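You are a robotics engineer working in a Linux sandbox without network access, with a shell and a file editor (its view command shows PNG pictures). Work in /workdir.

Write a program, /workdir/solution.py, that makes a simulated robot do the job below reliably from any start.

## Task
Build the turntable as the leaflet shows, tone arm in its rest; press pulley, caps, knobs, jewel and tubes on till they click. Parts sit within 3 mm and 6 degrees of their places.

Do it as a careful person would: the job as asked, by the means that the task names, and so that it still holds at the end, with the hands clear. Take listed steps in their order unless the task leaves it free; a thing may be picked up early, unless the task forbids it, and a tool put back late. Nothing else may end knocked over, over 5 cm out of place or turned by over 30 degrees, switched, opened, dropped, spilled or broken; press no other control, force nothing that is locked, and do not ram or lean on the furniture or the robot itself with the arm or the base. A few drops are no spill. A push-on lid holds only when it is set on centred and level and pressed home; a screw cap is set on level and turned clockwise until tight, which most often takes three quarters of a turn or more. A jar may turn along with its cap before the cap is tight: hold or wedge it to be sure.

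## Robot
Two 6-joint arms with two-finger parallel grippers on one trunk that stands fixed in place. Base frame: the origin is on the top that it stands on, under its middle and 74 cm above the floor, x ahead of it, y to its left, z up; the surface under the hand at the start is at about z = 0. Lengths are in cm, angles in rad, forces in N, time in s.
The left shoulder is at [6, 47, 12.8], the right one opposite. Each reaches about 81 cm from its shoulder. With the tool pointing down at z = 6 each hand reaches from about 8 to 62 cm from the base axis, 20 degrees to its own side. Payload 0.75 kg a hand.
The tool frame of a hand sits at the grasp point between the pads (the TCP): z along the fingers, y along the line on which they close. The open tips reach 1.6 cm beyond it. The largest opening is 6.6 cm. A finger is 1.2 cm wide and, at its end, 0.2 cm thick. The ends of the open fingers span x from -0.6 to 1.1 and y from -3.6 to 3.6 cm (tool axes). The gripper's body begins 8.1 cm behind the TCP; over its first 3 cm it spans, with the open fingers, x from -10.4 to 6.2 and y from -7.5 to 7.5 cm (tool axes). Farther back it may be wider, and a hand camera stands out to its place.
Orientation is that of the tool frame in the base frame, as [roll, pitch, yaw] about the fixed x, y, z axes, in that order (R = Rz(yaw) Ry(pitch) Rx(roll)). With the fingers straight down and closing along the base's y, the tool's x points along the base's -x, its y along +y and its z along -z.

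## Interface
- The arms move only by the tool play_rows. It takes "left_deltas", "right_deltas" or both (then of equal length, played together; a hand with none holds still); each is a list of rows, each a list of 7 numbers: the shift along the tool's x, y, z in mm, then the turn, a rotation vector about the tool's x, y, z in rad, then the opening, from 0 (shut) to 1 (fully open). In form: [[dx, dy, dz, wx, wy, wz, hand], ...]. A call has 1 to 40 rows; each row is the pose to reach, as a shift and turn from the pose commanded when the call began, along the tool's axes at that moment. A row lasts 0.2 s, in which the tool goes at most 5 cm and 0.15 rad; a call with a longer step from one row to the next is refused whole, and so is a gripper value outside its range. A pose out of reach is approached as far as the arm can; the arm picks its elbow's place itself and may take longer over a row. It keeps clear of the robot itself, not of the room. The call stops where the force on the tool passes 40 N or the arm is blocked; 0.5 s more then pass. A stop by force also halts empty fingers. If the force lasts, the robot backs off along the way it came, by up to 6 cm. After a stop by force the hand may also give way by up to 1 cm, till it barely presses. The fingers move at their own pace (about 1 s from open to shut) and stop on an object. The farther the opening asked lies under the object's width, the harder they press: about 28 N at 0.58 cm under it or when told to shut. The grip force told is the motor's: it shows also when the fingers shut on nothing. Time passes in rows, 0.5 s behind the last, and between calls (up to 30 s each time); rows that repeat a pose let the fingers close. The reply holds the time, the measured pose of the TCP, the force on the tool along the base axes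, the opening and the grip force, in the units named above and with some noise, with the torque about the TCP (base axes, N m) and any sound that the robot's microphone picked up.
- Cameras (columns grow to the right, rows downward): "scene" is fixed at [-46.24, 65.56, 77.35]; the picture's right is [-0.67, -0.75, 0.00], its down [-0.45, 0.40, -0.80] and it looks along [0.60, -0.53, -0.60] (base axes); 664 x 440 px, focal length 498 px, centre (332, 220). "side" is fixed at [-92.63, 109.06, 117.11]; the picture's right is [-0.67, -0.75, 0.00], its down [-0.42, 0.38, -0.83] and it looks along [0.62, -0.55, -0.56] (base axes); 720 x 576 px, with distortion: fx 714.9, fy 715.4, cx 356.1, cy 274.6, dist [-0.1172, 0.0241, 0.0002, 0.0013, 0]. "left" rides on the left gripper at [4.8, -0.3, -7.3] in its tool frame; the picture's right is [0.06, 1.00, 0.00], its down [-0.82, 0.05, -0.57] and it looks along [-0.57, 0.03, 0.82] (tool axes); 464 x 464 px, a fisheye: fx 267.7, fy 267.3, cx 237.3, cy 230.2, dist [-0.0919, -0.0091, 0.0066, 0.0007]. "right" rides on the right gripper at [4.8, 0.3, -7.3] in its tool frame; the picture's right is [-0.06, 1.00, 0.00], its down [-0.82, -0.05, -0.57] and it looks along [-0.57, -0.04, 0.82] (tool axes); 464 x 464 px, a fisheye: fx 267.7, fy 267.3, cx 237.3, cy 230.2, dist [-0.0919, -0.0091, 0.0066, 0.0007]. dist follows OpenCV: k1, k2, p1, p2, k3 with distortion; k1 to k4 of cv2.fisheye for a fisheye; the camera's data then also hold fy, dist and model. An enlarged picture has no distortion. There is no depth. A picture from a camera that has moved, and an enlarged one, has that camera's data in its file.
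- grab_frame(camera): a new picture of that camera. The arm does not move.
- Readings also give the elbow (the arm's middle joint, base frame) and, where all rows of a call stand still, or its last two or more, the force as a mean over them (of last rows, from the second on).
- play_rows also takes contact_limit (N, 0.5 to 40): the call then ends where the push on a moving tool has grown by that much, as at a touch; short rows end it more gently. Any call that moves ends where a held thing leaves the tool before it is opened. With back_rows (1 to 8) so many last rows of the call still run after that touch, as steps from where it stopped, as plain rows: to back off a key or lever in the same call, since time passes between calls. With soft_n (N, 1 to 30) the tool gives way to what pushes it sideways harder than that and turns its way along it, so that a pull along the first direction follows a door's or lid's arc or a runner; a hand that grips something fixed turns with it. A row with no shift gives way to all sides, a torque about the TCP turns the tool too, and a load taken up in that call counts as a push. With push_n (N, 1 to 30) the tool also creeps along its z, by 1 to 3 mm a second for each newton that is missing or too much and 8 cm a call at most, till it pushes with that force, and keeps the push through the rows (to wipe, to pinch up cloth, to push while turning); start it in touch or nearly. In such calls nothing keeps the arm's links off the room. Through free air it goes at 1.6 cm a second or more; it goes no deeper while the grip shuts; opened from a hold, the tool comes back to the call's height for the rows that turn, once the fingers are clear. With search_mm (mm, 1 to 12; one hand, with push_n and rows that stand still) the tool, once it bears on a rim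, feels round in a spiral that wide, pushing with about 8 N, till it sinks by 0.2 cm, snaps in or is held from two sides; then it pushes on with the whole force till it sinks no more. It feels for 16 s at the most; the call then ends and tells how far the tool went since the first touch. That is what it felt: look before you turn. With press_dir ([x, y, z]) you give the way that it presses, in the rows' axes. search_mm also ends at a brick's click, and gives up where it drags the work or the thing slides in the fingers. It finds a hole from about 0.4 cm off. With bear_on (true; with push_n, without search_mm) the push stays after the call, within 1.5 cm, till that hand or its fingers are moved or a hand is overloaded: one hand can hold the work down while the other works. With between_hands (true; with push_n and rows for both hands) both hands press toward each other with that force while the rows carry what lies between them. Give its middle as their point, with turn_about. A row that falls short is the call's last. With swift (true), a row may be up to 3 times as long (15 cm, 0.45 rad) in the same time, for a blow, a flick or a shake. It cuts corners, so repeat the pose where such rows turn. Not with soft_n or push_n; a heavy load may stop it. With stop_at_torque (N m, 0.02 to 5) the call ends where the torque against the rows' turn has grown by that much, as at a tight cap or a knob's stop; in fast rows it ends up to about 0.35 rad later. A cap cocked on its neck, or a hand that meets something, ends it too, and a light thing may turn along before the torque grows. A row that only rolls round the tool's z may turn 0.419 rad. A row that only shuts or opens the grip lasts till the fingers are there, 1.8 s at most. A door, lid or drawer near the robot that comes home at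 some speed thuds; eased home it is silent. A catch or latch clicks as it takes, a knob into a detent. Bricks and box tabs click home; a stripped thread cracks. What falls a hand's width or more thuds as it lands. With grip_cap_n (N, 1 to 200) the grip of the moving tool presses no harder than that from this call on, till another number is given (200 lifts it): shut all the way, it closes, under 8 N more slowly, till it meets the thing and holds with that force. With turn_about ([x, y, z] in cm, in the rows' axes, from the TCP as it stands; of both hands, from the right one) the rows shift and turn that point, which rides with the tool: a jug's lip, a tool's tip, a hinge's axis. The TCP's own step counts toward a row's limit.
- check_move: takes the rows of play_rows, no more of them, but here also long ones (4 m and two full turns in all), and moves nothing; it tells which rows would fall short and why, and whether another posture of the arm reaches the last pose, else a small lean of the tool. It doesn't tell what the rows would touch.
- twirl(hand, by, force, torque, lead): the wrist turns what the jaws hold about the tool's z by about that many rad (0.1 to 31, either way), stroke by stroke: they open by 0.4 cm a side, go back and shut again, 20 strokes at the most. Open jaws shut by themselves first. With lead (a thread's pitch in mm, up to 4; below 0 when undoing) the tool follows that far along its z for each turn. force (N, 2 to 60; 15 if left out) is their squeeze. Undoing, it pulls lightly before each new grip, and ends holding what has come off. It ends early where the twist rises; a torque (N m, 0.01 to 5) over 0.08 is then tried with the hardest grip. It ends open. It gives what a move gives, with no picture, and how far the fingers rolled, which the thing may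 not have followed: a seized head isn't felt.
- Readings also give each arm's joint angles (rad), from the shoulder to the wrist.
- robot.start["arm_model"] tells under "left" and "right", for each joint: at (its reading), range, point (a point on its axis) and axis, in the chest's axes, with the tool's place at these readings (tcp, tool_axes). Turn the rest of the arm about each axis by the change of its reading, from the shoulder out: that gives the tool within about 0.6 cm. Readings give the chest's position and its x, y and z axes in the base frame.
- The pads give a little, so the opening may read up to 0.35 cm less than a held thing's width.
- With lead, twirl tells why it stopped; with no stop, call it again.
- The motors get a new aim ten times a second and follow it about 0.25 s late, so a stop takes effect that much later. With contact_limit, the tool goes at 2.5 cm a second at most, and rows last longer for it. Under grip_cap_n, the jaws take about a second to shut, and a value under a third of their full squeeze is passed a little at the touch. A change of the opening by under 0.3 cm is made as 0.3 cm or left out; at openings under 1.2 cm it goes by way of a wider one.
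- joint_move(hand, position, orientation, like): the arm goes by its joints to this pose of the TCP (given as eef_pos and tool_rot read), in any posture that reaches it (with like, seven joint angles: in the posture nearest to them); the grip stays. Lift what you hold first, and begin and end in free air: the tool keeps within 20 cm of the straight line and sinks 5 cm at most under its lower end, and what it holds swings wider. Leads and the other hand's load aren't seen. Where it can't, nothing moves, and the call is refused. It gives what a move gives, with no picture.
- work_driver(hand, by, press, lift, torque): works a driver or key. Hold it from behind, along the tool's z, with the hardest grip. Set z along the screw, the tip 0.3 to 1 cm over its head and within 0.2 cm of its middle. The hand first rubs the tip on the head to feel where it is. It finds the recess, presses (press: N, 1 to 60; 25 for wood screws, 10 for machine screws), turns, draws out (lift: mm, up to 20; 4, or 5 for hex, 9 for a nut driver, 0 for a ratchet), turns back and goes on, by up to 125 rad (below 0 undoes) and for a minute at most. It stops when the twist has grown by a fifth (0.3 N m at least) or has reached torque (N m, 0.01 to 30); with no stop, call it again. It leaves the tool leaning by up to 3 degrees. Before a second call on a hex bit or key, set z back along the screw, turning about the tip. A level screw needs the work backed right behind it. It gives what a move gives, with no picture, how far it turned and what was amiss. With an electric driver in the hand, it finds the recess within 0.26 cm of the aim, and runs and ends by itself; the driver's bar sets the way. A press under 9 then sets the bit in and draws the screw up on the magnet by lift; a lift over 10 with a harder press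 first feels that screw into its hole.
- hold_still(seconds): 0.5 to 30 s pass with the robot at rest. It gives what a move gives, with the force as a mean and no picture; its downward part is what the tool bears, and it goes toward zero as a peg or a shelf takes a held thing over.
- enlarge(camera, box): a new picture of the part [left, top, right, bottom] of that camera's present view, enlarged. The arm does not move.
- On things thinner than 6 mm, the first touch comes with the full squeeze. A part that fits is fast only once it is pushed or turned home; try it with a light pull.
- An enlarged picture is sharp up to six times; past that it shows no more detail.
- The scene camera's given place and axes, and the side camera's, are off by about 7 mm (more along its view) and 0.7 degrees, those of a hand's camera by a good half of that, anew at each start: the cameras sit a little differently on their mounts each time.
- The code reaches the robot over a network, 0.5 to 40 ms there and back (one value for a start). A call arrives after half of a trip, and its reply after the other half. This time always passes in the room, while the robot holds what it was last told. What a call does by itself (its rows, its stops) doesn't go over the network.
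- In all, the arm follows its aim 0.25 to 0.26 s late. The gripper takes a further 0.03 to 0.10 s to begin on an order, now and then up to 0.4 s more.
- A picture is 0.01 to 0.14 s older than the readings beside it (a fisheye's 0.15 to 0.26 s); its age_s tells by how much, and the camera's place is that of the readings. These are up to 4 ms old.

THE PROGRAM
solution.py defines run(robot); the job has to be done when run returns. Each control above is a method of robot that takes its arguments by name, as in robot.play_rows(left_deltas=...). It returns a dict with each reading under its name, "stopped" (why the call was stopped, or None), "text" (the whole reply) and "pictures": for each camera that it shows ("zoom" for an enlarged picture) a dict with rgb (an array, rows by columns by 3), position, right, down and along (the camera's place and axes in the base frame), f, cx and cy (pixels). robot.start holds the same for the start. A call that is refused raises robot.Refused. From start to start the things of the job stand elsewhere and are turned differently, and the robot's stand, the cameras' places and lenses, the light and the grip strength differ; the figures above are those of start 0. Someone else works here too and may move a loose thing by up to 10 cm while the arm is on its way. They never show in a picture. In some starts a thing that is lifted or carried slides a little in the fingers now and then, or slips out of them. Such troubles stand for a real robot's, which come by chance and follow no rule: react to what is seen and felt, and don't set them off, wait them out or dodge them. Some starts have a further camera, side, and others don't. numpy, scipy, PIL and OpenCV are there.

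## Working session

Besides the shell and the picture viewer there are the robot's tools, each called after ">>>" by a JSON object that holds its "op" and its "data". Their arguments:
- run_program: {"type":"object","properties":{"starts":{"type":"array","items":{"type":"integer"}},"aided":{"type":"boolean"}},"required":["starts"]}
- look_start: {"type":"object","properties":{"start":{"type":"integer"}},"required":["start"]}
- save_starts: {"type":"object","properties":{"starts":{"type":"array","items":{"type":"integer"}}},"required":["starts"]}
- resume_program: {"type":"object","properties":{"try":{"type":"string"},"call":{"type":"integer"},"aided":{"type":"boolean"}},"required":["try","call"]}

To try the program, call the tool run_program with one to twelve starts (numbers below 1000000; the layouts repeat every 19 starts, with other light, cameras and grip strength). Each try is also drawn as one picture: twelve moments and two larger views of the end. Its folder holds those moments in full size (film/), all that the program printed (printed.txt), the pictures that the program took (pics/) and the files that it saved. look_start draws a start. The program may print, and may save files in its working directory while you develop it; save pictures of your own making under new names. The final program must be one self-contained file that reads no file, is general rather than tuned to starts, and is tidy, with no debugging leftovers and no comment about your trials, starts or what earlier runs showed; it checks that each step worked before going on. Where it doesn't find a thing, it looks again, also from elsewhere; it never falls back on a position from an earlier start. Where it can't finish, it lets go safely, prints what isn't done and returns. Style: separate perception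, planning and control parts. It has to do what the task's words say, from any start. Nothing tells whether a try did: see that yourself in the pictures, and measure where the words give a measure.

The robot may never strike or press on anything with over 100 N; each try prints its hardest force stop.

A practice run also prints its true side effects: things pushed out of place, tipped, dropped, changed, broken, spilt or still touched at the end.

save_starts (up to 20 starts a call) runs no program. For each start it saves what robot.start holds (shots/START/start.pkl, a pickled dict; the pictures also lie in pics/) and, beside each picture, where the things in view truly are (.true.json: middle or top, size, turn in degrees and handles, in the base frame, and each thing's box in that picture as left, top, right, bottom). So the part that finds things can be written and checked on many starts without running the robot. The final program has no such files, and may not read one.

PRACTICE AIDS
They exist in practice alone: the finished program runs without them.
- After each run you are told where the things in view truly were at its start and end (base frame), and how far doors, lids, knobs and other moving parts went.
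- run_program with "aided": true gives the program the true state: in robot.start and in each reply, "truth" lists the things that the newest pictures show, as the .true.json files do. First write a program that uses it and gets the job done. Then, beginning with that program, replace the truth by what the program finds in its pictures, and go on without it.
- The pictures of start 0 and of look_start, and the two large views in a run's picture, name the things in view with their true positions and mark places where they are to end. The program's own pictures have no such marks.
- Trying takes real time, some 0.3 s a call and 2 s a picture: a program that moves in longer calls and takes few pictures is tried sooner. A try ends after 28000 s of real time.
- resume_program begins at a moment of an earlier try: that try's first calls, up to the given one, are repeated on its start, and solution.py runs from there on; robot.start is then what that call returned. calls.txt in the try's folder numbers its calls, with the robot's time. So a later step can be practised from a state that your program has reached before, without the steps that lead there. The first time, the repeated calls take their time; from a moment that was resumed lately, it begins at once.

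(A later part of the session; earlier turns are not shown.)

View /tmp/a.png

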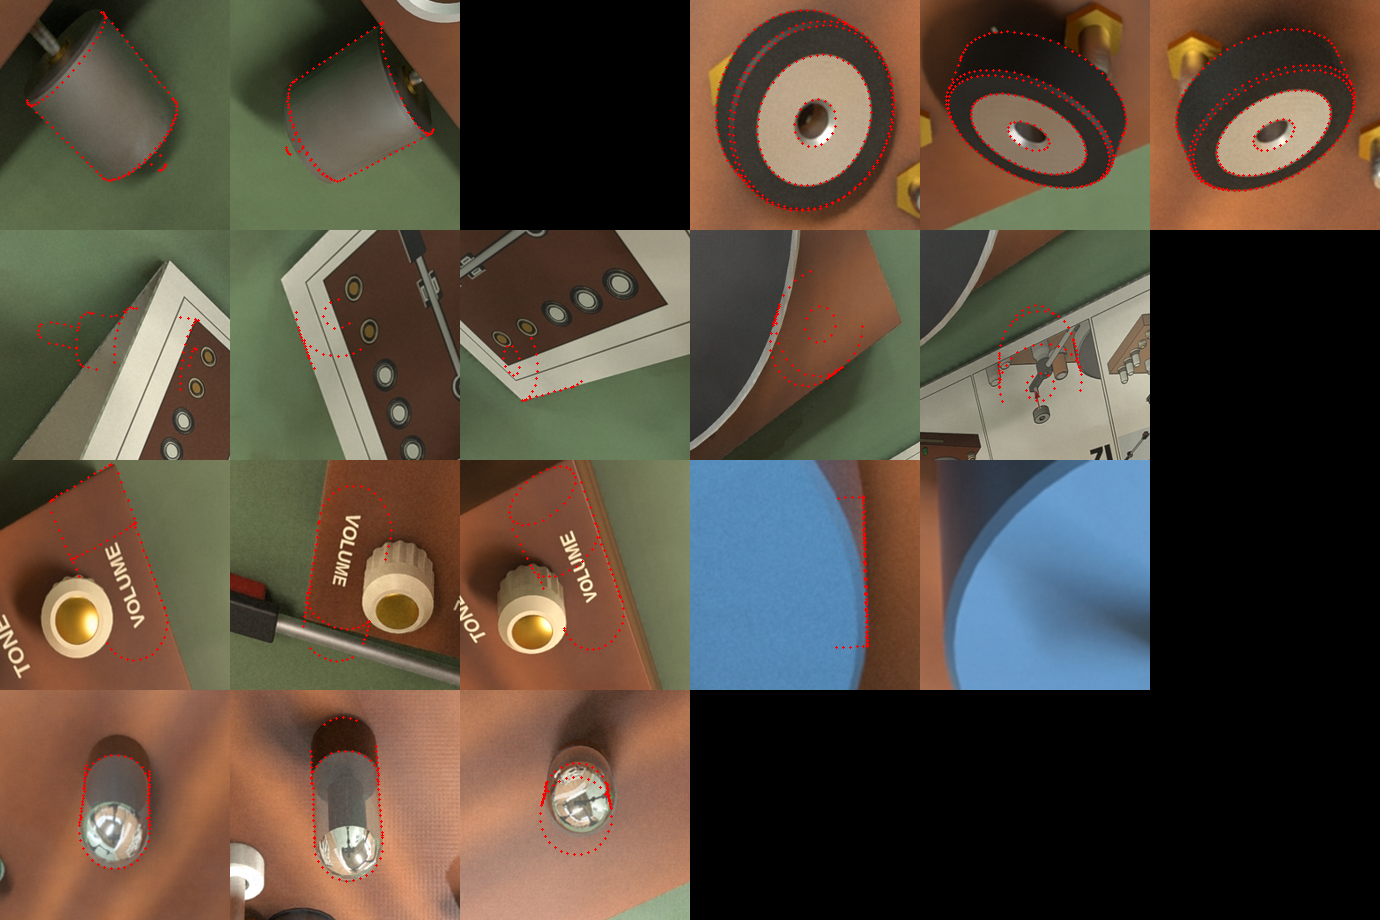

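```bash
cd /workdir; wc -l src/* dev/hooks.py dev/drops.py solution.py
```

```text
    14 src/00_head.py
   274 src/10_geometry.py
   252 src/15_kit.py
    75 src/18_arm.py
    28 src/20_hand.py
   153 src/22_room.py
   192 src/30_picture.py
    90 src/35_calibration.py
   197 src/38_view.py
   282 src/39_parts.py
   225 src/50_routes.py
   304 src/55_moves.py
   164 src/60_control.py
    93 src/65_rig.py
   208 src/70_scout.py
   259 src/80_fitter.py
    16 src/90_run.py
   139 dev/hooks.py
    28 dev/drops.py
  2965 solution.py
  5958 total
```

```bash
cd /workdir; cat src/39_parts*.py
```

```text
# =============================================================================
# Perception: telling the parts apart
# =============================================================================

def is_lying(T):
    return bool(abs(T[2, 2]) < 0.5)


def resting(kind, rotation, place):
    """The pose of a part so turned that rests on the level of `place`, with its middle above that point."""
    offset = rotation @ kind.centre
    return pose(place - [offset[0], offset[1], (kind.points @ rotation[2]).min()], rotation)


def settled(kind, T):
    """A sighted pose, levelled to the nearest way in which the part can rest."""
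    rotation = T[:3, :3]
    lowest = math.atan2(-rotation[2, 1], -rotation[2, 0])
    spins = [rot_z(2 * math.pi * k / kind.turns) for k in range(kind.turns)] or [rot_z(lowest)]
    up = max((spin @ rest[2] for spin in spins for rest in kind.rests), key=lambda up: up @ rotation[2])
    rotation = turn_between(rotation @ up, UP) @ rotation
    if not kind.turns and abs(up[2]) < 0.9:
        rotation = rotation @ rot_z(lowest)
    return pose(apply(T, kind.centre) - rotation @ kind.centre, rotation)


def is_propped(kind, T):
    """Whether a pose is clearly none in which the part can rest by itself."""
    return bool(np.linalg.norm(difference(settled(kind, T), T)[3:5]) > min(0.14, 0.5 / kind.extent))


def postures(kind, ways_up):
    """The turns that a part may have with these ways up."""
    count = max(24, 12 * round(kind.extent / 1.7)) if kind.turns else 24
    headings = [rot_z(2 * math.pi * k / count) for k in range(count)]
    on_end = headings[:count // kind.turns if kind.turns else 1]
    return [(kind, heading @ up) for up in ways_up for heading in (on_end if abs(up[2, 2]) > 0.999 else headings)]


def as_packed(kinds):
    """The postures in which parts come in the kit."""
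    return [posture for kind in kinds for posture in postures(kind, [LYING if kind is TUBE else UPRIGHT])]


def as_fallen(kinds):
    return [posture for kind in kinds for posture in postures(kind, kind.rests)]


@dataclass
class Sighting:
    part: Part
    edges: float       # how well the outline, the colours and the bare ground about it bear it out, each 0 to 1
    colours: float
    ground: float

    @property
    def score(self):
        return self.edges ** 0.5 * self.colours ** 0.3 * self.ground ** 0.2


class Closeup:
    """An enlarged part of a view, in which parts are looked for. `others` are solids that may hide them."""

    def __init__(self, view, picture, others):
        self.view, self.picture, self.screens = view, picture, view.screens(others)
        self.camera = view.camera
        self.hues = view.hues(picture)
        self._suits = {}
        self.free = 1 - self.covered([solid for solid in others if solid.slim])
        self.over_deck = self.covered([solid for solid in others if not solid.slim])

    def covered(self, solids):
        """How far each pixel shows any of the solids, 0 to 1."""
        far = apply(self.camera, 90.0 * self.picture.grid(4))
        taken = hidden_by(solids, self.camera[:3, 3], far.reshape(-1, 3)).reshape(far.shape[:2])
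        return cv2.resize(taken.astype(np.float32), tuple(self.picture.size))

    def unlike(self, paint):
        middle, spread = PAINTS[paint]
        return (((self.hues - np.float32(middle)) / np.float32(spread)) ** 2).sum(2)

    def suits(self, paint):
        """How well each pixel that shows no other part suits a paint, 0 to 1. The deck must not pass for orange."""
        if paint not in self._suits:
            self._suits[paint] = self.free / (1 + (self.unlike(paint) / 6) ** 2)
            if paint == "orange":
                self._suits[paint] *= 1 - self.over_deck * np.clip((self.unlike(paint) - self.unlike("wood") + 3) / 3, 0, 1)
        return self._suits[paint]

    def marks(self, kind, T):
        """The part's painted points that show when it is at T in the camera's frame, with their paints."""
        points, paints = kind.marks(is_lying(self.camera @ T))
        shown = ~hidden_by(kind.solids, inverse(T)[:3, 3], points) & showing(self.picture, T, points, self.screens)
        return [(points[i], paints[i]) for i in np.flatnonzero(shown)]

    def lay(self, kind, rotation, through, level):
        """The pose of a part resting on `level` whose middle shows in line with the point `through`."""
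        eye = self.camera[:3, 3]
        height = apply(resting(kind, rotation, UP * level), kind.centre)[2]
        place = plane_hits(eye, unit(through - eye), height)
        return resting(kind, rotation, np.array([place[0], place[1], level]))

    def try_out(self, kind, rotation, through, level, reach):
        """Slides one posture over the picture within `reach` cm. Returns the score and where it suits best."""
        T = inverse(self.camera) @ self.lay(kind, rotation, through, level)
        marks = [(point, self.suits(paint)) for point, paint in self.marks(kind, T)]
        score, T = sweep(self.picture, kind.solids, T, reach * self.picture.scale(T[:3, 3]), self.screens, 3, marks)
        return score, Part(kind, self.lay(kind, rotation, apply(self.camera @ T, kind.centre), level))

    def refine(self, part):
        """Fits a part closely and judges the fit."""
        kind, back, propped = part.kind, inverse(self.camera), is_propped(part.kind, part.pose)
        rise, slant = (1.0, 15.0) if propped else (0.25, 6.0) if part.level else (0.15, 0.7)
        prior = in_axes(back[:3, :3], firmness((0.6, 0.6, rise), (slant, slant, 8.0)))
        fit = fit_edges([self.picture], kind.solids, back @ part.pose, prior, self.screens, (14,) * propped + (12, 8, 5, 3, 2))
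        whole = len(edges_in(self.picture, kind.solids, fit.pose)[0])
        in_picture = self.picture.shows(apply(fit.pose, kind.points)).mean() * fit.count / max(whole, 1)
        marks = self.marks(kind, fit.pose)
        colours = np.mean([self.value(self.suits(paint), apply(fit.pose, point)) for point, paint in marks] or [0.5])
        edges = fit.support * min(1.0, in_picture / 0.6) / (0.7 if kind.polished and is_lying(part.pose) else 1.0)
        found = self.camera @ fit.pose
        found = Part(kind, found if propped and is_propped(kind, found) else settled(kind, found))
        return Sighting(found, edges, float(colours), self.ground_about(kind, fit.pose, part.level))

    def value(self, image, point):
        u, v = np.round(self.picture.project(point)).astype(int)
        return image[v, u]

    def ground_about(self, kind, T, level):
        """The share of bare ground in a ring round the part's outline."""
        outline = np.zeros(self.hues.shape[:2], np.uint8)
        for solid in kind.solids:
            corners = self.picture.project(apply(T, solid.surface(0.4)))
            cv2.fillConvexPoly(outline, cv2.convexHull(corners.clip(-2000, 2000).astype(np.int32)), 1)
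        away = cv2.distanceTransform(1 - outline, cv2.DIST_L2, 3) / self.picture.scale(T[:3, 3])
        ring = np.argwhere((away > 0.2) & (away < 0.45))[::7]
        points = plane_hits(self.camera[:3, 3], self.picture.rays(ring[:, ::-1]) @ self.camera[:3, :3].T, level + 0.1)
        v, u = ring[showing(self.picture, inverse(self.camera), points, self.screens)].T
        ground = self.suits("black") if level > DECK_HEIGHT + 3.5 else np.maximum(self.suits("table"), self.suits("wood"))
        return float(ground[v, u].mean()) if len(v) else 0.3

    def recognise(self, options, through, reach, level, most=7):
        """Sightings of parts in any of these postures about the point `through`. At `most` so many are fitted closely."""
        tries = [self.try_out(kind, rotation, through, level, reach) for kind, rotation in options]
        chosen, each = [], most if len({kind for kind, _ in options}) == 1 else 3
        for _, part in sorted(tries, key=lambda entry: -entry[0]):
            if len(chosen) < most and sum(other.kind is part.kind for other in chosen) < each:
                chosen.append(part)
        return [self.refine(part) for part in chosen]

    def confirm(self, part, reach):
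        """The sighting of a part that is expected within `reach` cm of its place."""
        return self.refine(self.try_out(part.kind, part.pose[:3, :3], part.centre, part.level, reach)[1])


def best_first(sightings):
    return sorted(sightings, key=lambda sighting: -sighting.score)


class Inquiry:
    """Works out from several closeups what a thing that has been glimpsed is, and how it lies."""

    def __init__(self, world, glimpsed):
        self.world, self.glimpsed = world, glimpsed
        self.closeups = []
        self.guesses = {}      # for each part that it may be, the sightings in all the closeups

    def add(self, closeup):
        for part, sightings in self.guesses.items():
            sightings.append(closeup.confirm(part, 0.6))
        self.closeups.append(closeup)
        kind = self.glimpsed.kind
        self.guess(closeup, as_fallen([kind]))
        self.guess(closeup, as_packed(other for other in KINDS if 0.0 < abs(other.extent - kind.extent) < 0.6))

    def allow_for_props(self):
        """Also considers that the part may lean on something, or balance on its edge."""
        for closeup in self.closeups:
            self.guess(closeup, postures(self.glimpsed.kind, self.glimpsed.kind.leanings))

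    def guess(self, closeup, options):
        fresh, glimpsed = [], self.glimpsed
        reach = 1.2 + 0.3 * glimpsed.kind.extent
        for sighting in best_first(closeup.recognise(options, glimpsed.centre, reach, glimpsed.level, 50)):
            part = sighting.part
            if len(fresh) < 6 and not any(map(part.lies_like, fresh)) and self.world.has_room_for(part):
                fresh.append(part)
                self.guesses[part] = [sighting if each is closeup else each.confirm(part, 0.6) for each in self.closeups]

    def verdict(self):
        """The likeliest part, its mean score, and its lead over any other kind or posture."""
        scores = {part: np.mean([sighting.score for sighting in sightings]) * self.world.trust_in(part)
                  for part, sightings in self.guesses.items()}
        if not scores:
            return None, 0.0, 0.0
        best = max(scores, key=scores.get)
        rival = max((score for part, score in scores.items() if not part.lies_like(best)), default=0.0)
        return Part(best.kind, best.pose, confirmed=True), scores[best], scores[best] - rival


@dataclass
class Spot:
    """Something in a view that is not bare table and not a known thing."""
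    point: np.ndarray
    radius: float
    whole: bool        # it lies free of the picture's rim and of the known things


def unexplained_spots(view, world, others):
    """`others` are the solids that are known to stand about."""
    hits = view.table_hits(height=1.0)
    eye = view.camera[:3, 3]
    searched = view.clear & inside(hits, world.table, 2.5) & ~view.covered(others, 4)
    searched &= unit(eye - hits)[..., 2] > 0.55
    odd = cv2.morphologyEx((view.odd & searched).astype(np.uint8), cv2.MORPH_OPEN, disc(1))
    count, labels = cv2.connectedComponents(cv2.morphologyEx(odd, cv2.MORPH_CLOSE, disc(3)))
    rim, spots = widened(~searched, 2), []
    for label in range(1, count):
        patch = labels == label
        rays = unit(hits[patch] - eye)
        middle = plane_hits(eye, unit(rays.mean(0)), 1.0)
        distance = np.linalg.norm(middle - eye)
        radius = np.linalg.norm(rays - unit(middle - eye), axis=1).max() * distance
        inner = cv2.distanceTransform((patch & ~rim).astype(np.uint8), cv2.DIST_L2, 3) * distance / view.picture.focal[0]
        if inner.max() > 0.45 and radius < 13:
            spots.append(Spot(middle, radius, not (patch & rim).any()))
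    return spots


def absent_parts(view, world, scenery):
    """The loose parts in whose places the view shows bare table. `scenery(part)` gives all the other solids."""
    absent, eye = [], view.camera[:3, 3]
    for part in world.loose:
        points = apply(part.pose, part.kind.points[::3])[None]
        if (part.level == 0.0 and unit(eye - part.centre)[2] > 0.7 and view.sample(view.clear, points).min() > 0.9
                and view.sample(view.odd, points).mean() < 0.1 and not hidden_by(scenery(part), eye, points[0]).any()):
            absent.append(part)
    return absent


def sight_held(view, load):
    """Fits a held part, which may have slid down or swung in the fingers. Returns its pose in the tool, and the fit."""
    to_camera = inverse(view.model.camera)
    prior = in_axes(to_camera[:3, :3], firmness((0.2, 0.08, 0.12), (1.0, 2.5, 1.0)))
    down = view.model.camera[:3, :3] @ view.camera[2, :3] * -1.0
    options = []
    for slide, swing in itertools.product((0.0, 0.35, 0.7), (0.0, 0.2, -0.2)):
        start = to_camera @ pose(PINCH + slide * down, rot_y(swing)) @ pose(-PINCH) @ load.pose
        fit = fit_edges([view.picture], load.kind.solids, start, prior, [view.hand], (8, 6, 4, 3, 2, 2))
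        unlikely = 0.06 * bool(slide or swing) + 0.8 * np.linalg.norm((fit.pose - start)[:3, 3])
        options.append((fit.support - unlikely, fit))
    best = max(options, key=lambda option: option[0])[1]
    return view.model.camera @ best.pose, best


def showing_through(picture, solids, T, screens, cover):
    """How clearly those edges of `solids` at T show that the screen `cover` ought to hide, 0 to 1."""
    points, tangents = edges_in(picture, solids, T, screens, pitch=2.0, most=5000)
    covered = ~showing(picture, T, points, [cover])
    if covered.sum() < 4:
        return 0.0
    offsets, clarity = picture.find_edges(*picture.trace(apply(T, points[covered]), tangents[covered] @ T[:3, :3].T), 2)
    return float(np.mean(clarity * np.exp(-(offsets / 1.2) ** 2)))


def sight_fitted(view, picture, world, seat):
    """Looks for a part on its seat. Returns its step from home in the base frame, or None if it is not there."""
    back = inverse(view.camera)
    others = PLINTH + [solid for other in world.filled if other is not seat for solid in other.solids]
    plinth = sight_seat(view, others, world.plinth, seat, [view.hand])[0]
    home, screens = plinth @ seat.pose, view.screens(moved(others, plinth))
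    beneath = [solid for solid in others if solid.slim and math.dist(solid.centre[:2], seat.place) < 4.0]
    prior = in_axes(back[:3, :3], firmness((0.04, 0.04, 0.5), (2.0, 2.0, 3.0)))
    best, least = None, 0.17
    for height in np.arange(0.0, seat.mouth - seat.height + 0.4, 0.8):
        fit = fit_edges([picture], seat.kind.solids, back @ shifted(home, UP * height), prior, screens, (12, 8, 6, 4, 3, 2))
        score = fit.support - showing_through(picture, beneath, back @ plinth, screens, (seat.kind.solids, fit.pose))
        if score > least and fit.count > 15:
            best, least = difference(view.camera @ fit.pose, home), max(score + 0.1, 0.35)
    return best
```

```bash
cd /workdir; cat src/70_scout*.py
```

```text
# =============================================================================
# Control: looking round
# =============================================================================

SURE, LIKELY, FAINT = 0.5, 0.37, 0.3     # scores: believed from one view, believed from several, worth another look


def believable(fit):
    return fit.support > 0.4 and fit.count > 150


class Scout:
    """Moves the cameras about to find the plinth, calibrate the arms and find the parts."""

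    def __init__(self, rig):
        self.rig, self.world = rig, rig.world
        self.calibration = Calibration(rig.models)
        self.last_view = {}
        self.hints = []      # sightings that need a closer look

    def look_from(self, side, q):
        """The view from these joint angles, or None if the arm does not get there."""
        self.rig.arms[side].jaws = 1.0
        try:
            self.rig.travel(side, q)
        except Trouble as trouble:
            print(f"A viewpoint is left out: {trouble}")
            return None
        view = self.last_view[side] = self.rig.look(side)
        return view

    def find_plinth(self):
        """Looks over the middle of the table till the plinth shows. Returns that view and the fit."""
        for (x, y), side in itertools.product(((27, 0), (24, 12), (24, -12), (38, 0), (30, 25), (30, -25)), SIDES):
            options = viewpoints(self.rig.obstacles(side), self.rig.models[side].camera, np.array([x, y, DECK_HEIGHT]),
                                 (40.0,), (0.4, 0.6, 0.2, 0.8), (0,))
            if view := next(filter(None, (self.look_from(side, q) for q in options)), None):
                fit = discover_plinth(view, self.world.turntable())
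                if believable(fit):
                    self.world.plinth = on_table(view.camera @ fit.pose)
                    return view, fit
        raise Defeat("the plinth is not to be found")

    def check_plinth(self, view, screens):
        """Notes where the plinth now stands, if this view from high above shows it."""
        solids = self.world.turntable()
        fit = max(sight_plinth(view, solids, self.world.plinth, 11.0, screens), discover_plinth(view, solids),
                  key=lambda fit: fit.support)
        if believable(fit):
            self.world.plinth = on_table(view.camera @ fit.pose)

    def calibrate(self):
        """Looks at the plinth in several postures of each arm, and maps the table from the same views."""
        view, fit = self.find_plinth()
        views = [view]
        self.learn(view, fit)
        for side in sorted(SIDES, key=lambda side: side != view.side):
            good = 0
            for view in filter(None, (self.look_from(side, q) for q in self.postures_to_calibrate(side))):
                views.append(view)
                if not good:
                    self.calibration.add_fingers(side, sight_fingers(view, [view.picture]))
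                fit = sight_plinth(view, PLINTH, self.world.plinth, 2.0 if good > 1 else 6.0)
                if believable(fit):
                    self.learn(view, fit)
                    good += 1
                if good == 5:
                    break
            if good < 3:
                raise Defeat(f"the {side} camera does not make out the plinth")
        map_table(self.world, views)
        return views

    def learn(self, view, fit):
        self.calibration.add_plinth(view.side, view.read, fit)
        self.world.plinth = self.calibration.solve(self.world.plinth)

    def postures_to_calibrate(self, side):
        """Joint angles that show the plinth, each as unlike those before as can be."""
        options = viewpoints(self.rig.obstacles(side), self.rig.models[side].camera, self.world.plinth[:3, 3],
                             (26.0, 36.0), (0.0, 0.2, 0.4, 0.6, 0.8), (0, 75, -75, 150, -150))
        options = sorted(options, key=lambda q: abs(q[5]) + q[1])
        return [options[i] for i in spread_out([q * [2, 2, 2, 1, 2, 0.6] for q in options], 9)]

    def search(self, wanted, coverage, looks, views=None):
        """Looks over the table till no part of the wanted kinds is missing. Returns whether that came about.
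        If earlier `views` are given, the table is mapped further, too."""
        rig = self.rig
        for _ in range(looks):
            choice = coverage.best_view(self.last_view, {side: rig.obstacles(side) for side in SIDES},
                                        {side: rig.scenery(side) for side in SIDES})
            if view := choice and self.look_from(*choice):
                unknown = self.examine(view, tumbled=views is None or len(coverage.tried) > 8)
                coverage.strike(view, self.in_view(view), unknown)
                if views is not None:
                    views.append(view)
                    map_table(self.world, views)
                self.follow_hints()
            if not set(wanted) & set(self.world.missing()):
                return True
        return False

    def survey(self):
        """Calibrates the arms and finds the parts of the kit."""
        views = self.calibrate()
        self.search(KINDS, Coverage(self.world), 24, views)

    def find_again(self, kind, about):
        """Looks for a part that was last known near `about`: nearby first, then on the deck, then everywhere."""
        coverage = Coverage(self.world, about)
        over_deck = self.world.beyond_deck(about) < 0.0
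        if not (self.search([kind], coverage, 1 if over_deck else 2) or self.search_deck(kind, about, 0)
                or self.search([kind], coverage, 8) or self.search_deck(kind, about, 1)
                or self.search([kind], Coverage(self.world), 16) or self.search_deck(kind, about, 2)):
            self.world.missed = []

    def views_of(self, point, distance, first=0):
        """Yields views of a point from above, each from another side than those before."""
        rig, things, options = self.rig, self.world.things(), []
        for further in (0.0, 7.0, 14.0, 21.0):
            if len(options) < 4:
                options += [(side, q) for side in SIDES for q in viewpoints(
                    rig.obstacles(side), rig.models[side].camera, point, (distance + further,), (0.0, 0.3, 0.6), (0, 90, -90))]
        options.sort(key=lambda option: posture_cost(option[1]) + (option[0] != rig.working))
        eyes = [(tool_pose(side, q) @ rig.models[side].camera)[:3, 3] for side, q in options]
        clear = [i for i, eye in enumerate(eyes) if not hidden_by(things, eye, point[None])[0]]
        if len(clear) > 5:
            options, eyes = [options[i] for i in clear], [eyes[i] for i in clear]
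        return filter(None, (self.look_from(*options[i]) for i in spread_out(eyes, 5)[first:]))

    def close_looks(self, part):
        """Yields views of a part's place from three sides, each with an enlarged picture of it."""
        for view in itertools.islice(self.views_of(part.centre, 20.0), 3):
            yield view, self.rig.zoom(view, part.centre, part.kind.extent + 2.0)

    def follow_hints(self):
        """Looks closely wherever a missing part has been glimpsed."""
        for hint in best_first(self.hints):
            if hint.part.kind in self.world.missing() and self.world.has_room_for(hint.part):
                self.inspect(hint.part)
        self.hints = []

    def inspect(self, glimpsed):
        """Looks at a thing from several sides, and enters the part on which the views agree."""
        inquiry, score = Inquiry(self.world, glimpsed), 0.0
        for count, (view, picture) in enumerate(self.close_looks(glimpsed)):
            inquiry.add(Closeup(view, picture, self.in_view(view)))
            _, score, lead = inquiry.verdict()
            if (score > SURE and lead > 0.05) if count else score < FAINT:
                break
        if len(inquiry.closeups) > 1 and score < SURE:
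            inquiry.allow_for_props()
        part, score, _ = inquiry.verdict()
        if score > LIKELY:
            self.world.take_note(part)

    def search_deck(self, kind, about, choice):
        """Goes over the deck and the platter piece by piece. Returns whether the part is found."""
        tiles = apply(self.world.plinth, self.world.tiles())
        while len(tiles):
            first = tiles[np.argmin(np.linalg.norm(tiles - about, axis=1))]
            near = np.linalg.norm(tiles - first, axis=1) < 13.0
            group, tiles = tiles[near], tiles[~near]
            if view := next(self.views_of(group.mean(0), 30.0, choice), None):
                for tile in group:
                    closeup = Closeup(view, self.rig.zoom(view, tile, 5.0 + kind.extent), self.in_view(view))
                    self.believe(closeup.recognise(as_fallen([kind]), tile, 5.0, tile[2]), [kind])
                self.follow_hints()
            if kind not in self.world.missing():
                return True
        return False

    def in_view(self, view, without=None):
        return self.rig.scenery(view.side, without) + arm_links(view.side, view.model.true_joints(view.read))[:2]

    def examine(self, view, tumbled):
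        """Enlarges what the view shows besides the known things. Returns the spots that remain unknown."""
        for part in absent_parts(view, self.world, lambda part: self.in_view(view, part)):
            self.world.loose.remove(part)
        unknown = []
        while True:
            spots = [spot for spot in unexplained_spots(view, self.world, self.in_view(view))
                     if all(np.linalg.norm(spot.point - other.point) > 1.0 for other in unknown)]
            worthwhile = [spot for spot in spots if unit(view.camera[:3, 3] - spot.point)[2] > 0.72]
            if not worthwhile or not self.world.missing():
                return unknown + spots
            spot = min(worthwhile, key=lambda spot: (not spot.whole, np.linalg.norm(spot.point - view.camera[:3, 3])))
            if not self.identify(view, spot, tumbled):
                unknown.append(spot)

    def identify(self, view, spot, tumbled):
        closeup = Closeup(view, self.rig.zoom(view, spot.point, spot.radius + 2.5), self.in_view(view))
        kinds = [kind for kind in KINDS if kind.extent < 2.2 * spot.radius + (1.0 if spot.whole else 2.5)]
        fallen = [kind for kind in kinds if tumbled and kind in self.world.missing()]
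        groups = as_fallen(fallen), as_packed(kind for kind in kinds if kind not in fallen)
        reach = min(spot.radius + 1.0, 5.0)
        return self.believe([each for group in groups for each in closeup.recognise(group, spot.point, reach, 0.0)], fallen)

    def believe(self, sightings, fallen):
        """Enters the best sighting if it is sure and not of a part that may have fallen; else it may become a hint.
        Returns whether that told anything new."""
        best = next((each for each in best_first(sightings) if each.score > LIKELY and self.world.has_room_for(each.part)), None)
        if best is None:
            return False
        if best.score > SURE and best.part.kind not in fallen:
            return self.world.take_note(best.part)
        self.hints.append(best)
        return False
```

```bash
cd /workdir; cat src/22_room.py src/80_fitter.py src/90_run.py
```

```text
# =============================================================================
# The room: what else stands on the table, and where everything is
# =============================================================================

MAST = [Lathe([(5.0, 0.0), (5.0, 4.8), (3.8, 4.8), (3.8, 9.5)]), rod((0, 0, 8), (-19, 0, 60), 2.6)]
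LEAFLET_STAND = Block([(x, y, z) for y in (-21.2, 21.2) for x, z in ((0, 0), (0, 0.5), (14.9, 26.3), (19.5, 0))])
UNSEEN_STAND = Block([(x, y, z) for y in (-45.0, 45.0) for x, z in ((45, 0), (60, 26.3), (65, 0))])
TABLE_AREA = ((-10.0, 76.0), (-86.0, 86.0))     # the table lies within this
SAFE_AREA = ((-4.0, 66.0), (-56.0, 68.0))      # and no wall stands within this


def arm_base(side):
    x, y, _ = SHOULDER[side]
    return [post(x, y, [(7.5, 0.0), (7.5, 7.5), (5.5, 7.5), (5.5, 15.5)]), box((x - 20, x), (y - 7, y + 7), (0, 6))]


def base_margin(side, points):
    """How far these points of a hand stay outside the space that the robot keeps free about that arm's base."""
    radii = np.interp(points[:, 2], [0, 3, 6, 9, 12, 15, 18, 24], [9.4, 10.8, 12.0, 9.6, 7.3, 8.2, 8.6, 4.5])
    return (np.linalg.norm((points - SHOULDER[side])[:, :2], axis=1) - radii).min()


BASE_PLATES = [post(x, y, [(10.9, -1.0), (10.9, 0.6)]) for x, y, _ in SHOULDER.values()]


def arm_links(side, q):
    shoulder, elbow, wrist = joint_frames(side, q)[1][1:4]
    knee = shoulder + 30.0 * rot_z(q[0]) @ rot_y(q[1])[:, 2]
    return [rod(shoulder, knee, 3.8), rod(knee - 0.5 * (elbow - knee), elbow, 3.8), rod(elbow, wrist, 3.8)]


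def whole_arm(side, q):
    return arm_links(side, q) + moved(fingers(FULL_OPENING) + HAND_BODY, tool_pose(side, q))


@dataclass(eq=False)
class Part:
    kind: Kind
    pose: np.ndarray
    confirmed: bool = False     # views from several sides agree on it
    can_wait: bool = False      # it is in the way of nothing, and will still be in reach when it is due

    @property
    def solids(self):
        return moved(self.kind.solids, self.pose)

    @property
    def centre(self):
        return apply(self.pose, self.kind.centre)

    @property
    def level(self):
        """The height of what it rests on."""
        lowest = apply(self.pose, self.kind.points)[:, 2].min()
        return next((level for level in (0.0, DECK_HEIGHT) if abs(lowest - level) < 0.6), lowest)

    def matches(self, other):
        """Whether this is the same part in the same place."""
        return self.kind is other.kind and math.dist(self.centre, other.centre) < 0.7

    def lies_like(self, other):
        """Whether this is a part of the same kind in much the same posture."""
        alike = np.diag(self.pose[:3, :3].T @ other.pose[:3, :3])
        return self.kind is other.kind and min(alike[2], (1.0, alike[0], abs(alike[0]))[self.kind.turns]) > 0.85


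class World:
    """What is known of the table and the things on it."""

    def __init__(self):
        self.plinth = None
        self.stand = UNSEEN_STAND
        self.table = SAFE_AREA
        self.loose = []      # parts that lie about
        self.filled = []     # seats that have their part
        self.clicked = []    # seats whose part has been heard to click
        self.missed = []     # parts that the fingers did not get where they had been seen

    def is_done(self, seat):
        return seat in self.filled and (seat in self.clicked or not seat.clicks)

    def vacate(self, seat):
        self.filled = [other for other in self.filled if other is not seat]
        self.clicked = [other for other in self.clicked if other is not seat]

    def furniture(self):
        return [self.stand, *MAST, *arm_base("left"), *arm_base("right")]

    def turntable(self):
        """The plinth with the parts fitted so far, in the plinth's frame."""
        return PLINTH + [solid for seat in self.filled for solid in seat.solids]

    def things(self, without=None):
        """The turntable and the loose parts, in the base frame."""
        solids = [] if self.plinth is None else moved(self.turntable(), self.plinth)
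        return solids + [solid for part in self.loose if part is not without for solid in part.solids]

    def beyond_deck(self, points):
        """How far points lie outside the deck, seen from above."""
        return (np.abs(apply(inverse(self.plinth), points)[..., :2]) - DECK_CORNER).max(-1)

    def outward(self, point):
        """The level direction from the nearest point of the deck to a point beside it."""
        local = apply(inverse(self.plinth), point)[:2]
        return self.plinth[:3, :2] @ unit(local - np.clip(local, -DECK_CORNER, DECK_CORNER))

    def tiles(self):
        """Points in the plinth's frame, one within 5 cm of each place where a part may come to lie on the turntable."""
        tiles = [(x, y, 0.0) for x in (-12.6, -4.2, 4.2, 12.6) for y in (-7.2, 0.0, 7.2)]
        if any(seat.kind is PLATTER for seat in self.filled):
            tiles += [(SPINDLE[0] + x, SPINDLE[1] + y, 4.2) for x in (-4.5, 4.5) for y in (-4.5, 4.5)]
        return np.array(tiles)

    def has_room_for(self, part):
        """Whether the part can be there without cutting into what is known, or hanging in the air."""
        points = apply(part.pose, part.kind.points)
        return (all(solid.distance(points).min() > -0.6 for solid in self.things())
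                and all(solid.distance(part.centre[None])[0] > 0.0 for solid in self.furniture())
                and (part.level < 4.0 or self.beyond_deck(part.centre) < 0.3))

    def trust_in(self, part):
        """1, less for each vain attempt to take this part in this place, the more so in this posture."""
        return math.prod(0.88 if part.lies_like(other) else 0.94 for other in self.missed if part.matches(other))

    def missing(self):
        """The kinds of the parts that are neither fitted nor known to lie somewhere, one entry a part."""
        kinds = [seat.kind for seat in STEPS if seat not in self.filled]
        for part in self.loose:
            if part.kind in kinds:
                kinds.remove(part.kind)
        return kinds

    def when_due(self, kind, tidied):
        """This world as it will be when the last part of a kind is due, and that part's seat.
        Unless `tidied`, the parts that are fitted by then also still lie about."""
        later = copy.copy(self)
        seat = [seat for seat in STEPS if seat.kind is kind][-1]
        later.filled = STEPS[:STEPS.index(seat)]
        later.loose = [part for part in self.loose if not tidied or KINDS.index(part.kind) >= KINDS.index(kind)]
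        return later, seat

    def take_note(self, part):
        """Enters a sighted part. Returns whether that told anything new."""
        for known in self.loose:
            if known.kind is part.kind and np.linalg.norm(known.centre - part.centre) < 1.8:
                known.pose = part.pose
                return False
        if part.kind not in self.missing():
            return False
        self.loose.append(part)
        return True


# =============================================================================
# Control: taking the parts and fitting them
# =============================================================================

RECOGNISED = 0.42        # the score from which a part is believed to be where it was expected
OUTLINED = 0.15          # the least that its edges bear it out, whatever it mirrors
HOME = 0.25              # a part that is nearer than this to its home is down
PUSHES = (6.0, 12.0, 17.0, 22.0, 26.0, 29.0, 32.0, 35.0, 38.0, 41.0)     # N; a push fit is tried with each in turn
FIRM = 32.0              # N, as measured; more than any push fit takes
AIM_OFFSETS = [(0, 0, 0)] * 3 + [(0.12, 0, 0), (-0.12, 0, 0), (0, 0.12, 0), (0, -0.12, 0)]


class Fitter:
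    """Brings the parts to their seats one at a time, and checks each step."""

    def __init__(self, rig, scout):
        self.rig, self.scout, self.world = rig, scout, rig.world
        self.move = None            # the move under way
        self.in_doubt = None        # a part that may no longer be where it was last known to be
        self.firm_presses = 0       # with which the part now due has been tried in vain
        self.poke_shift = {}        # by arm: where to press that part, from its middle

    def fit(self, seat):
        failures = collections.Counter()
        self.firm_presses, self.poke_shift = 0, {side: np.zeros(3) for side in SIDES}
        for _ in range(24):
            try:
                self.empty_hand()
                if seat in self.world.filled:
                    self.poke(seat, failures)
                else:
                    self.carry_out(self.choose(seat, failures))
                if self.world.is_done(seat) or self.firm_presses >= 8:
                    return
            except Trouble as trouble:
                print(f"{seat.kind.name}: {trouble}; trying again")
                failures[self.move and self.move.grip] += 1
        raise Defeat(f"the {seat.kind.name} could not be fitted")

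    def choose(self, seat, failures):
        """The next move towards filling a seat. Missing parts are looked for first."""
        if self.in_doubt is not None:
            if self.in_doubt.confirmed:
                self.world.missed.append(self.in_doubt)
            self.scout.find_again(self.in_doubt.kind, self.in_doubt.centre)
            self.in_doubt = None
        if not any(part.kind is seat.kind for part in self.world.loose):
            self.scout.find_again(seat.kind, self.world.plinth[:3, 3])
        move = next_move(self.world, seat, self.rig.in_reach, failures)
        if move is None:
            missing = seat.kind in self.world.missing()
            raise Defeat(f"the {seat.kind.name} " + ("is not to be found" if missing else "cannot be reached"))
        return move

    def carry_out(self, move):
        self.move = move
        if self.pick(move):
            self.insert(move) if move.seat else self.put_down(move, move.place)
        self.move = None

    def empty_hand(self):
        """Leaves the hand empty and in free air, if a move has been broken off."""
        if self.move is None:
            return
        arm = self.rig.arms[self.move.grip.side]
        if arm.holds:
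            self.put_down(self.move, self.move.pick)
            self.in_doubt = self.world.loose.pop()
        else:
            if arm.load and self.in_doubt is None:
                self.in_doubt = Part(arm.load.kind, arm.pose @ arm.load.pose)
            arm.set_jaws(self.move.grip.opening)
            arm.reach(raised(arm.side, arm.pose, arm.pose[2, 3] + 4.0), free=False)
        self.move = None

    def pick(self, move):
        """Looks at the part from just above, and takes it if it lies as was planned for."""
        part, side, kind = move.part, move.grip.side, move.part.kind
        arm = self.rig.use(side)
        arm.jaws = move.grip.opening / FULL_OPENING
        rise = apply(part.pose, kind.points)[:, 2].max() - apply(move.pick, PINCH)[2] + 2.2
        self.rig.travel(side, joints_for(side, raised(side, move.pick, move.pick[2, 3] + rise)))
        view = self.rig.look(side)
        sighting = Closeup(view, view.picture, self.scout.in_view(view, part)).confirm(part, 1.5)
        self.world.loose.remove(part)
        self.in_doubt = part
        if sighting.score < RECOGNISED and not (part.confirmed and sighting.edges > OUTLINED):
            return False
        held = inverse(move.pick) @ part.pose
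        goal = sighting.part.pose @ inverse(held)
        gap = self.rig.obstacles(side).gap(joints_for(side, goal), bare_hull(arm.opening))
        if np.linalg.norm(sighting.part.centre - part.centre) > 1.0 or gap < 0.1:
            self.world.loose.append(sighting.part)
            self.in_doubt = None
            return False
        move.pick = goal
        arm.reach(*[raised(side, goal, goal[2, 3] + height) for height in (rise - 1.0, 1.0, 0.0)], speed=1.5)
        arm.settle(goal, 0.12, 0.1)
        if arm.pose[2, 3] > goal[2, 3] + 0.4:
            raise Trouble("the fingers came down on something")
        actual = inverse(arm.pose) @ sighting.part.pose
        arm.grasp(Part(kind, shifted(actual, (held - actual)[:3, 3] * [0, 1, 0])), move.grip.hold.width)
        self.in_doubt = None
        return True

    def look_at_load(self, arm):
        """Learns how the part sits in the fingers. Returns the view."""
        view = self.rig.look(arm.side)
        held, fit = sight_held(view, arm.load)
        if fit.support > 0.25:
            arm.load.pose = held
        return view

    def put_down(self, move, tool):
        """Sets the held part down where it would rest with the tool at this pose."""
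        arm, kind = self.rig.arms[move.grip.side], move.part.kind
        level = Part(kind, tool @ inverse(move.grip.tool(kind))).level
        self.rig.travel(arm.side, joints_for(arm.side, shifted(tool, 1.5 * UP)))
        self.look_at_load(arm)
        part = Part(kind, settled(kind, tool @ arm.load.pose))
        part.pose = resting(kind, part.pose[:3, :3], np.array([*part.centre[:2], level]))
        way = Approach(part.pose, arm.load, arm.pose)
        arm.reach(way.tool(0.5), speed=0.8)
        for depth in (0.0, 0.15):
            if way.height(arm.pose) > 0.03:
                arm.reach(way.tool(-depth), speed=0.4, free=False)
        self.world.loose.append(Part(kind, settled(kind, way.home)))
        self.let_go(arm)

    def let_go(self, arm):
        """Opens the fingers and draws them up clear of the part."""
        top = apply(arm.pose @ arm.load.pose, arm.load.kind.points)[:, 2].max()
        arm.set_jaws(min(arm.load_width + 0.8, FULL_OPENING))
        arm.reach(raised(arm.side, arm.pose, arm.pose[2, 3] + top - apply(arm.pose, PINCH)[2] + 2.5), free=False)

    def insert(self, move):
        arm, seat = self.rig.arms[move.grip.side], move.seat
        depth = seat.mouth - seat.height
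        hover = raised(arm.side, move.place, move.place[2, 3] + depth + 1.2)
        self.rig.travel(arm.side, joints_for(arm.side, hover))
        self.rig.listen()
        self.firm_presses = 0
        for offset in AIM_OFFSETS:
            plinth = self.sight_plinth_at(self.look_at_load(arm), seat)
            way = Approach(shifted(plinth @ seat.pose, offset), arm.load, arm.pose)
            arm.reach(way.tool(depth + 0.4), speed=0.8)
            arm.settle(way.tool(depth + 0.4), 0.06, 0.2)
            if self.slide_down(arm, way, depth, HOME + 0.2 * seat.clicks):
                break
            arm.relax()
            arm.reach(raised(arm.side, arm.pose, hover[2, 3]), hover, speed=1.0, free=False)
        else:
            raise Trouble("it does not go onto its seat")
        pushes = PUSHES[1:5] if seat.kind is TUBE else PUSHES[:3] if seat.clicks else (4.0,)
        self.press_home(arm, way.tool(0.0), way.held[:3, 3], pushes)
        self.world.filled.append(seat)
        self.let_go(arm)
        self.check_fitted(seat, self.rig.look(arm.side))

    def sight_plinth_at(self, view, seat):
        """The plinth's pose as it shows about a seat."""
        arm = self.rig.arms[view.side]
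        screens = [view.hand, (arm.load.solids if arm.load else [], inverse(arm.model.camera))]
        plinth, fit = sight_seat(view, self.world.turntable(), self.world.plinth, seat, screens)
        if fit.support < 0.3 or np.linalg.norm((plinth @ seat.pose - self.world.plinth @ seat.pose)[:2, 3]) > 1.3:
            arm.reach(raised(arm.side, arm.pose, 26.0))
            self.scout.check_plinth(self.rig.look(arm.side), screens)
            raise Trouble("the plinth is not where it was")
        return plinth

    def slide_down(self, arm, way, depth, near):
        """Lowers the part step by step, and jiggles it if it sticks once it has begun to enter.
        Returns whether it came `near` its home."""
        stuck = 0
        while (height := way.height(arm.pose)) > near:
            entered, on_chamfer = height < depth - 0.35, height < depth - 0.15
            if stuck > (3 if entered else 2 if on_chamfer else 1):
                return False
            if stuck:
                arm.press(way.tool(height - 0.1), way.foot(arm.pose), 2.0 + 2.0 * stuck, wiggle=1.5 * on_chamfer)
            else:
                step = min(height, 1.2 if entered else height - depth + 0.55)
                arm.reach(way.tool(height - step), speed=0.8 if entered else 0.25, free=False)
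            if np.linalg.norm((way.foot(arm.pose) - way.home[:3, 3])[:2]) > 0.6:
                return False
            gained = height - way.height(arm.pose)
            stuck = 0 if gained > (0.25 if stuck else max(step - 0.25, 0.1)) else stuck + 1
        return True

    def press_home(self, arm, tool, point, pushes):
        """Pushes down at a point of the tool's frame, harder and harder till there is a click, the tool sinks
        past where it should end, or the push is firm. Returns whether it came to a firm push, and the point's drift."""
        try:
            for push in pushes:
                sunk = tool[2, 3] - arm.pose[2, 3]
                if self.rig.clicked or sunk > 0.6 or (push > 20.0 and arm.force > FIRM):
                    break
                arm.press(shifted(tool, -sunk * UP), apply(arm.pose, point), push)
        except Trouble:
            if arm.aim_known:
                raise
            return True, np.zeros(3)
        firm, drift = arm.force > FIRM, (apply(arm.pose, point) - apply(tool, point)) * [1, 1, 0]
        arm.relax()
        return firm, drift

    def poke(self, seat, failures):
        """Presses a fitted part home with the shut fingertips. As a push off its middle cocks it, the next one
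        is aimed against the way in which this one drifts."""
        part = Part(seat.kind, self.world.plinth @ seat.pose)
        choice = Planner(self.world, part, self.rig.in_reach, failures).best_poke()
        if choice is None:
            raise Defeat(f"the {seat.kind.name} cannot be pressed on")
        poke, poised = choice
        failures[poke] += 1
        arm = self.rig.use(poke.side)
        arm.jaws = 0.0
        self.rig.travel(arm.side, joints_for(arm.side, raised(arm.side, poised, poised[2, 3] + 1.0)))
        plinth = self.sight_plinth_at(self.rig.look(arm.side), seat)
        poised = shifted(plinth @ inverse(self.world.plinth) @ poised, self.poke_shift[arm.side])
        arm.reach(poised, speed=0.6)
        arm.settle(poised, 0.06, 0.15)
        touching = shifted(poised, -poke.POISE * UP)
        arm.reach(touching, speed=0.3, free=False)
        firm, drift = self.press_home(arm, touching, np.array([TIP_X, 0.0, TIP_Z]), PUSHES)
        self.poke_shift[arm.side] = np.clip(self.poke_shift[arm.side] - 0.1 * unit(drift), -0.25, 0.25)
        arm.reach(raised(arm.side, arm.pose, poised[2, 3] + 2.0), speed=1.0, free=False)
        self.check_fitted(seat)
        self.firm_presses += firm

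    def check_fitted(self, seat, view=None):
        """Makes sure that a part is home: by its click, or else by sight, in case of doubt from several sides.
        If it is not, it counts as loose again."""
        if seat.clicks and self.rig.clicked:
            self.world.clicked.append(seat)
            return
        home, found = Part(seat.kind, self.world.plinth @ seat.pose), None
        for view, picture in itertools.chain([(view, view.picture)] if view else [], self.scout.close_looks(home)):
            step = sight_fitted(view, picture, self.world, seat)
            if step is not None and step[2] < 0.55 and np.linalg.norm(step[3:]) < min(0.1, 0.6 / seat.kind.extent):
                return
            found = found if step is None else step
        self.world.vacate(seat)
        if found is None:
            self.in_doubt = home
        else:
            self.world.loose.append(Part(seat.kind, nudged(home.pose, found)))
        raise Trouble("it is not in its place")

    def stand_down(self):
        """Sets down whatever is still held, and parks the working arm."""
        for _ in range(3):
            try:
                self.empty_hand()
                return self.rig.use(None)
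            except Trouble as trouble:
                print(f"While clearing the hands: {trouble}")


def run(robot):
    world = World()
    rig = Rig(robot, world)
    scout = Scout(rig)
    fitter = Fitter(rig, scout)
    try:
        rig.begin()
        scout.survey()
        for seat in STEPS:
            fitter.fit(seat)
    except (Trouble, Defeat) as trouble:
        print(f"Stopped: {trouble}.")
    fitter.stand_down()
    undone = [seat.kind.name + " (on, but not heard to click)" * (seat in world.filled)
              for seat in STEPS if not world.is_done(seat)]
    print("Not done: " + ", ".join(undone) if undone else "The turntable is built.")
```

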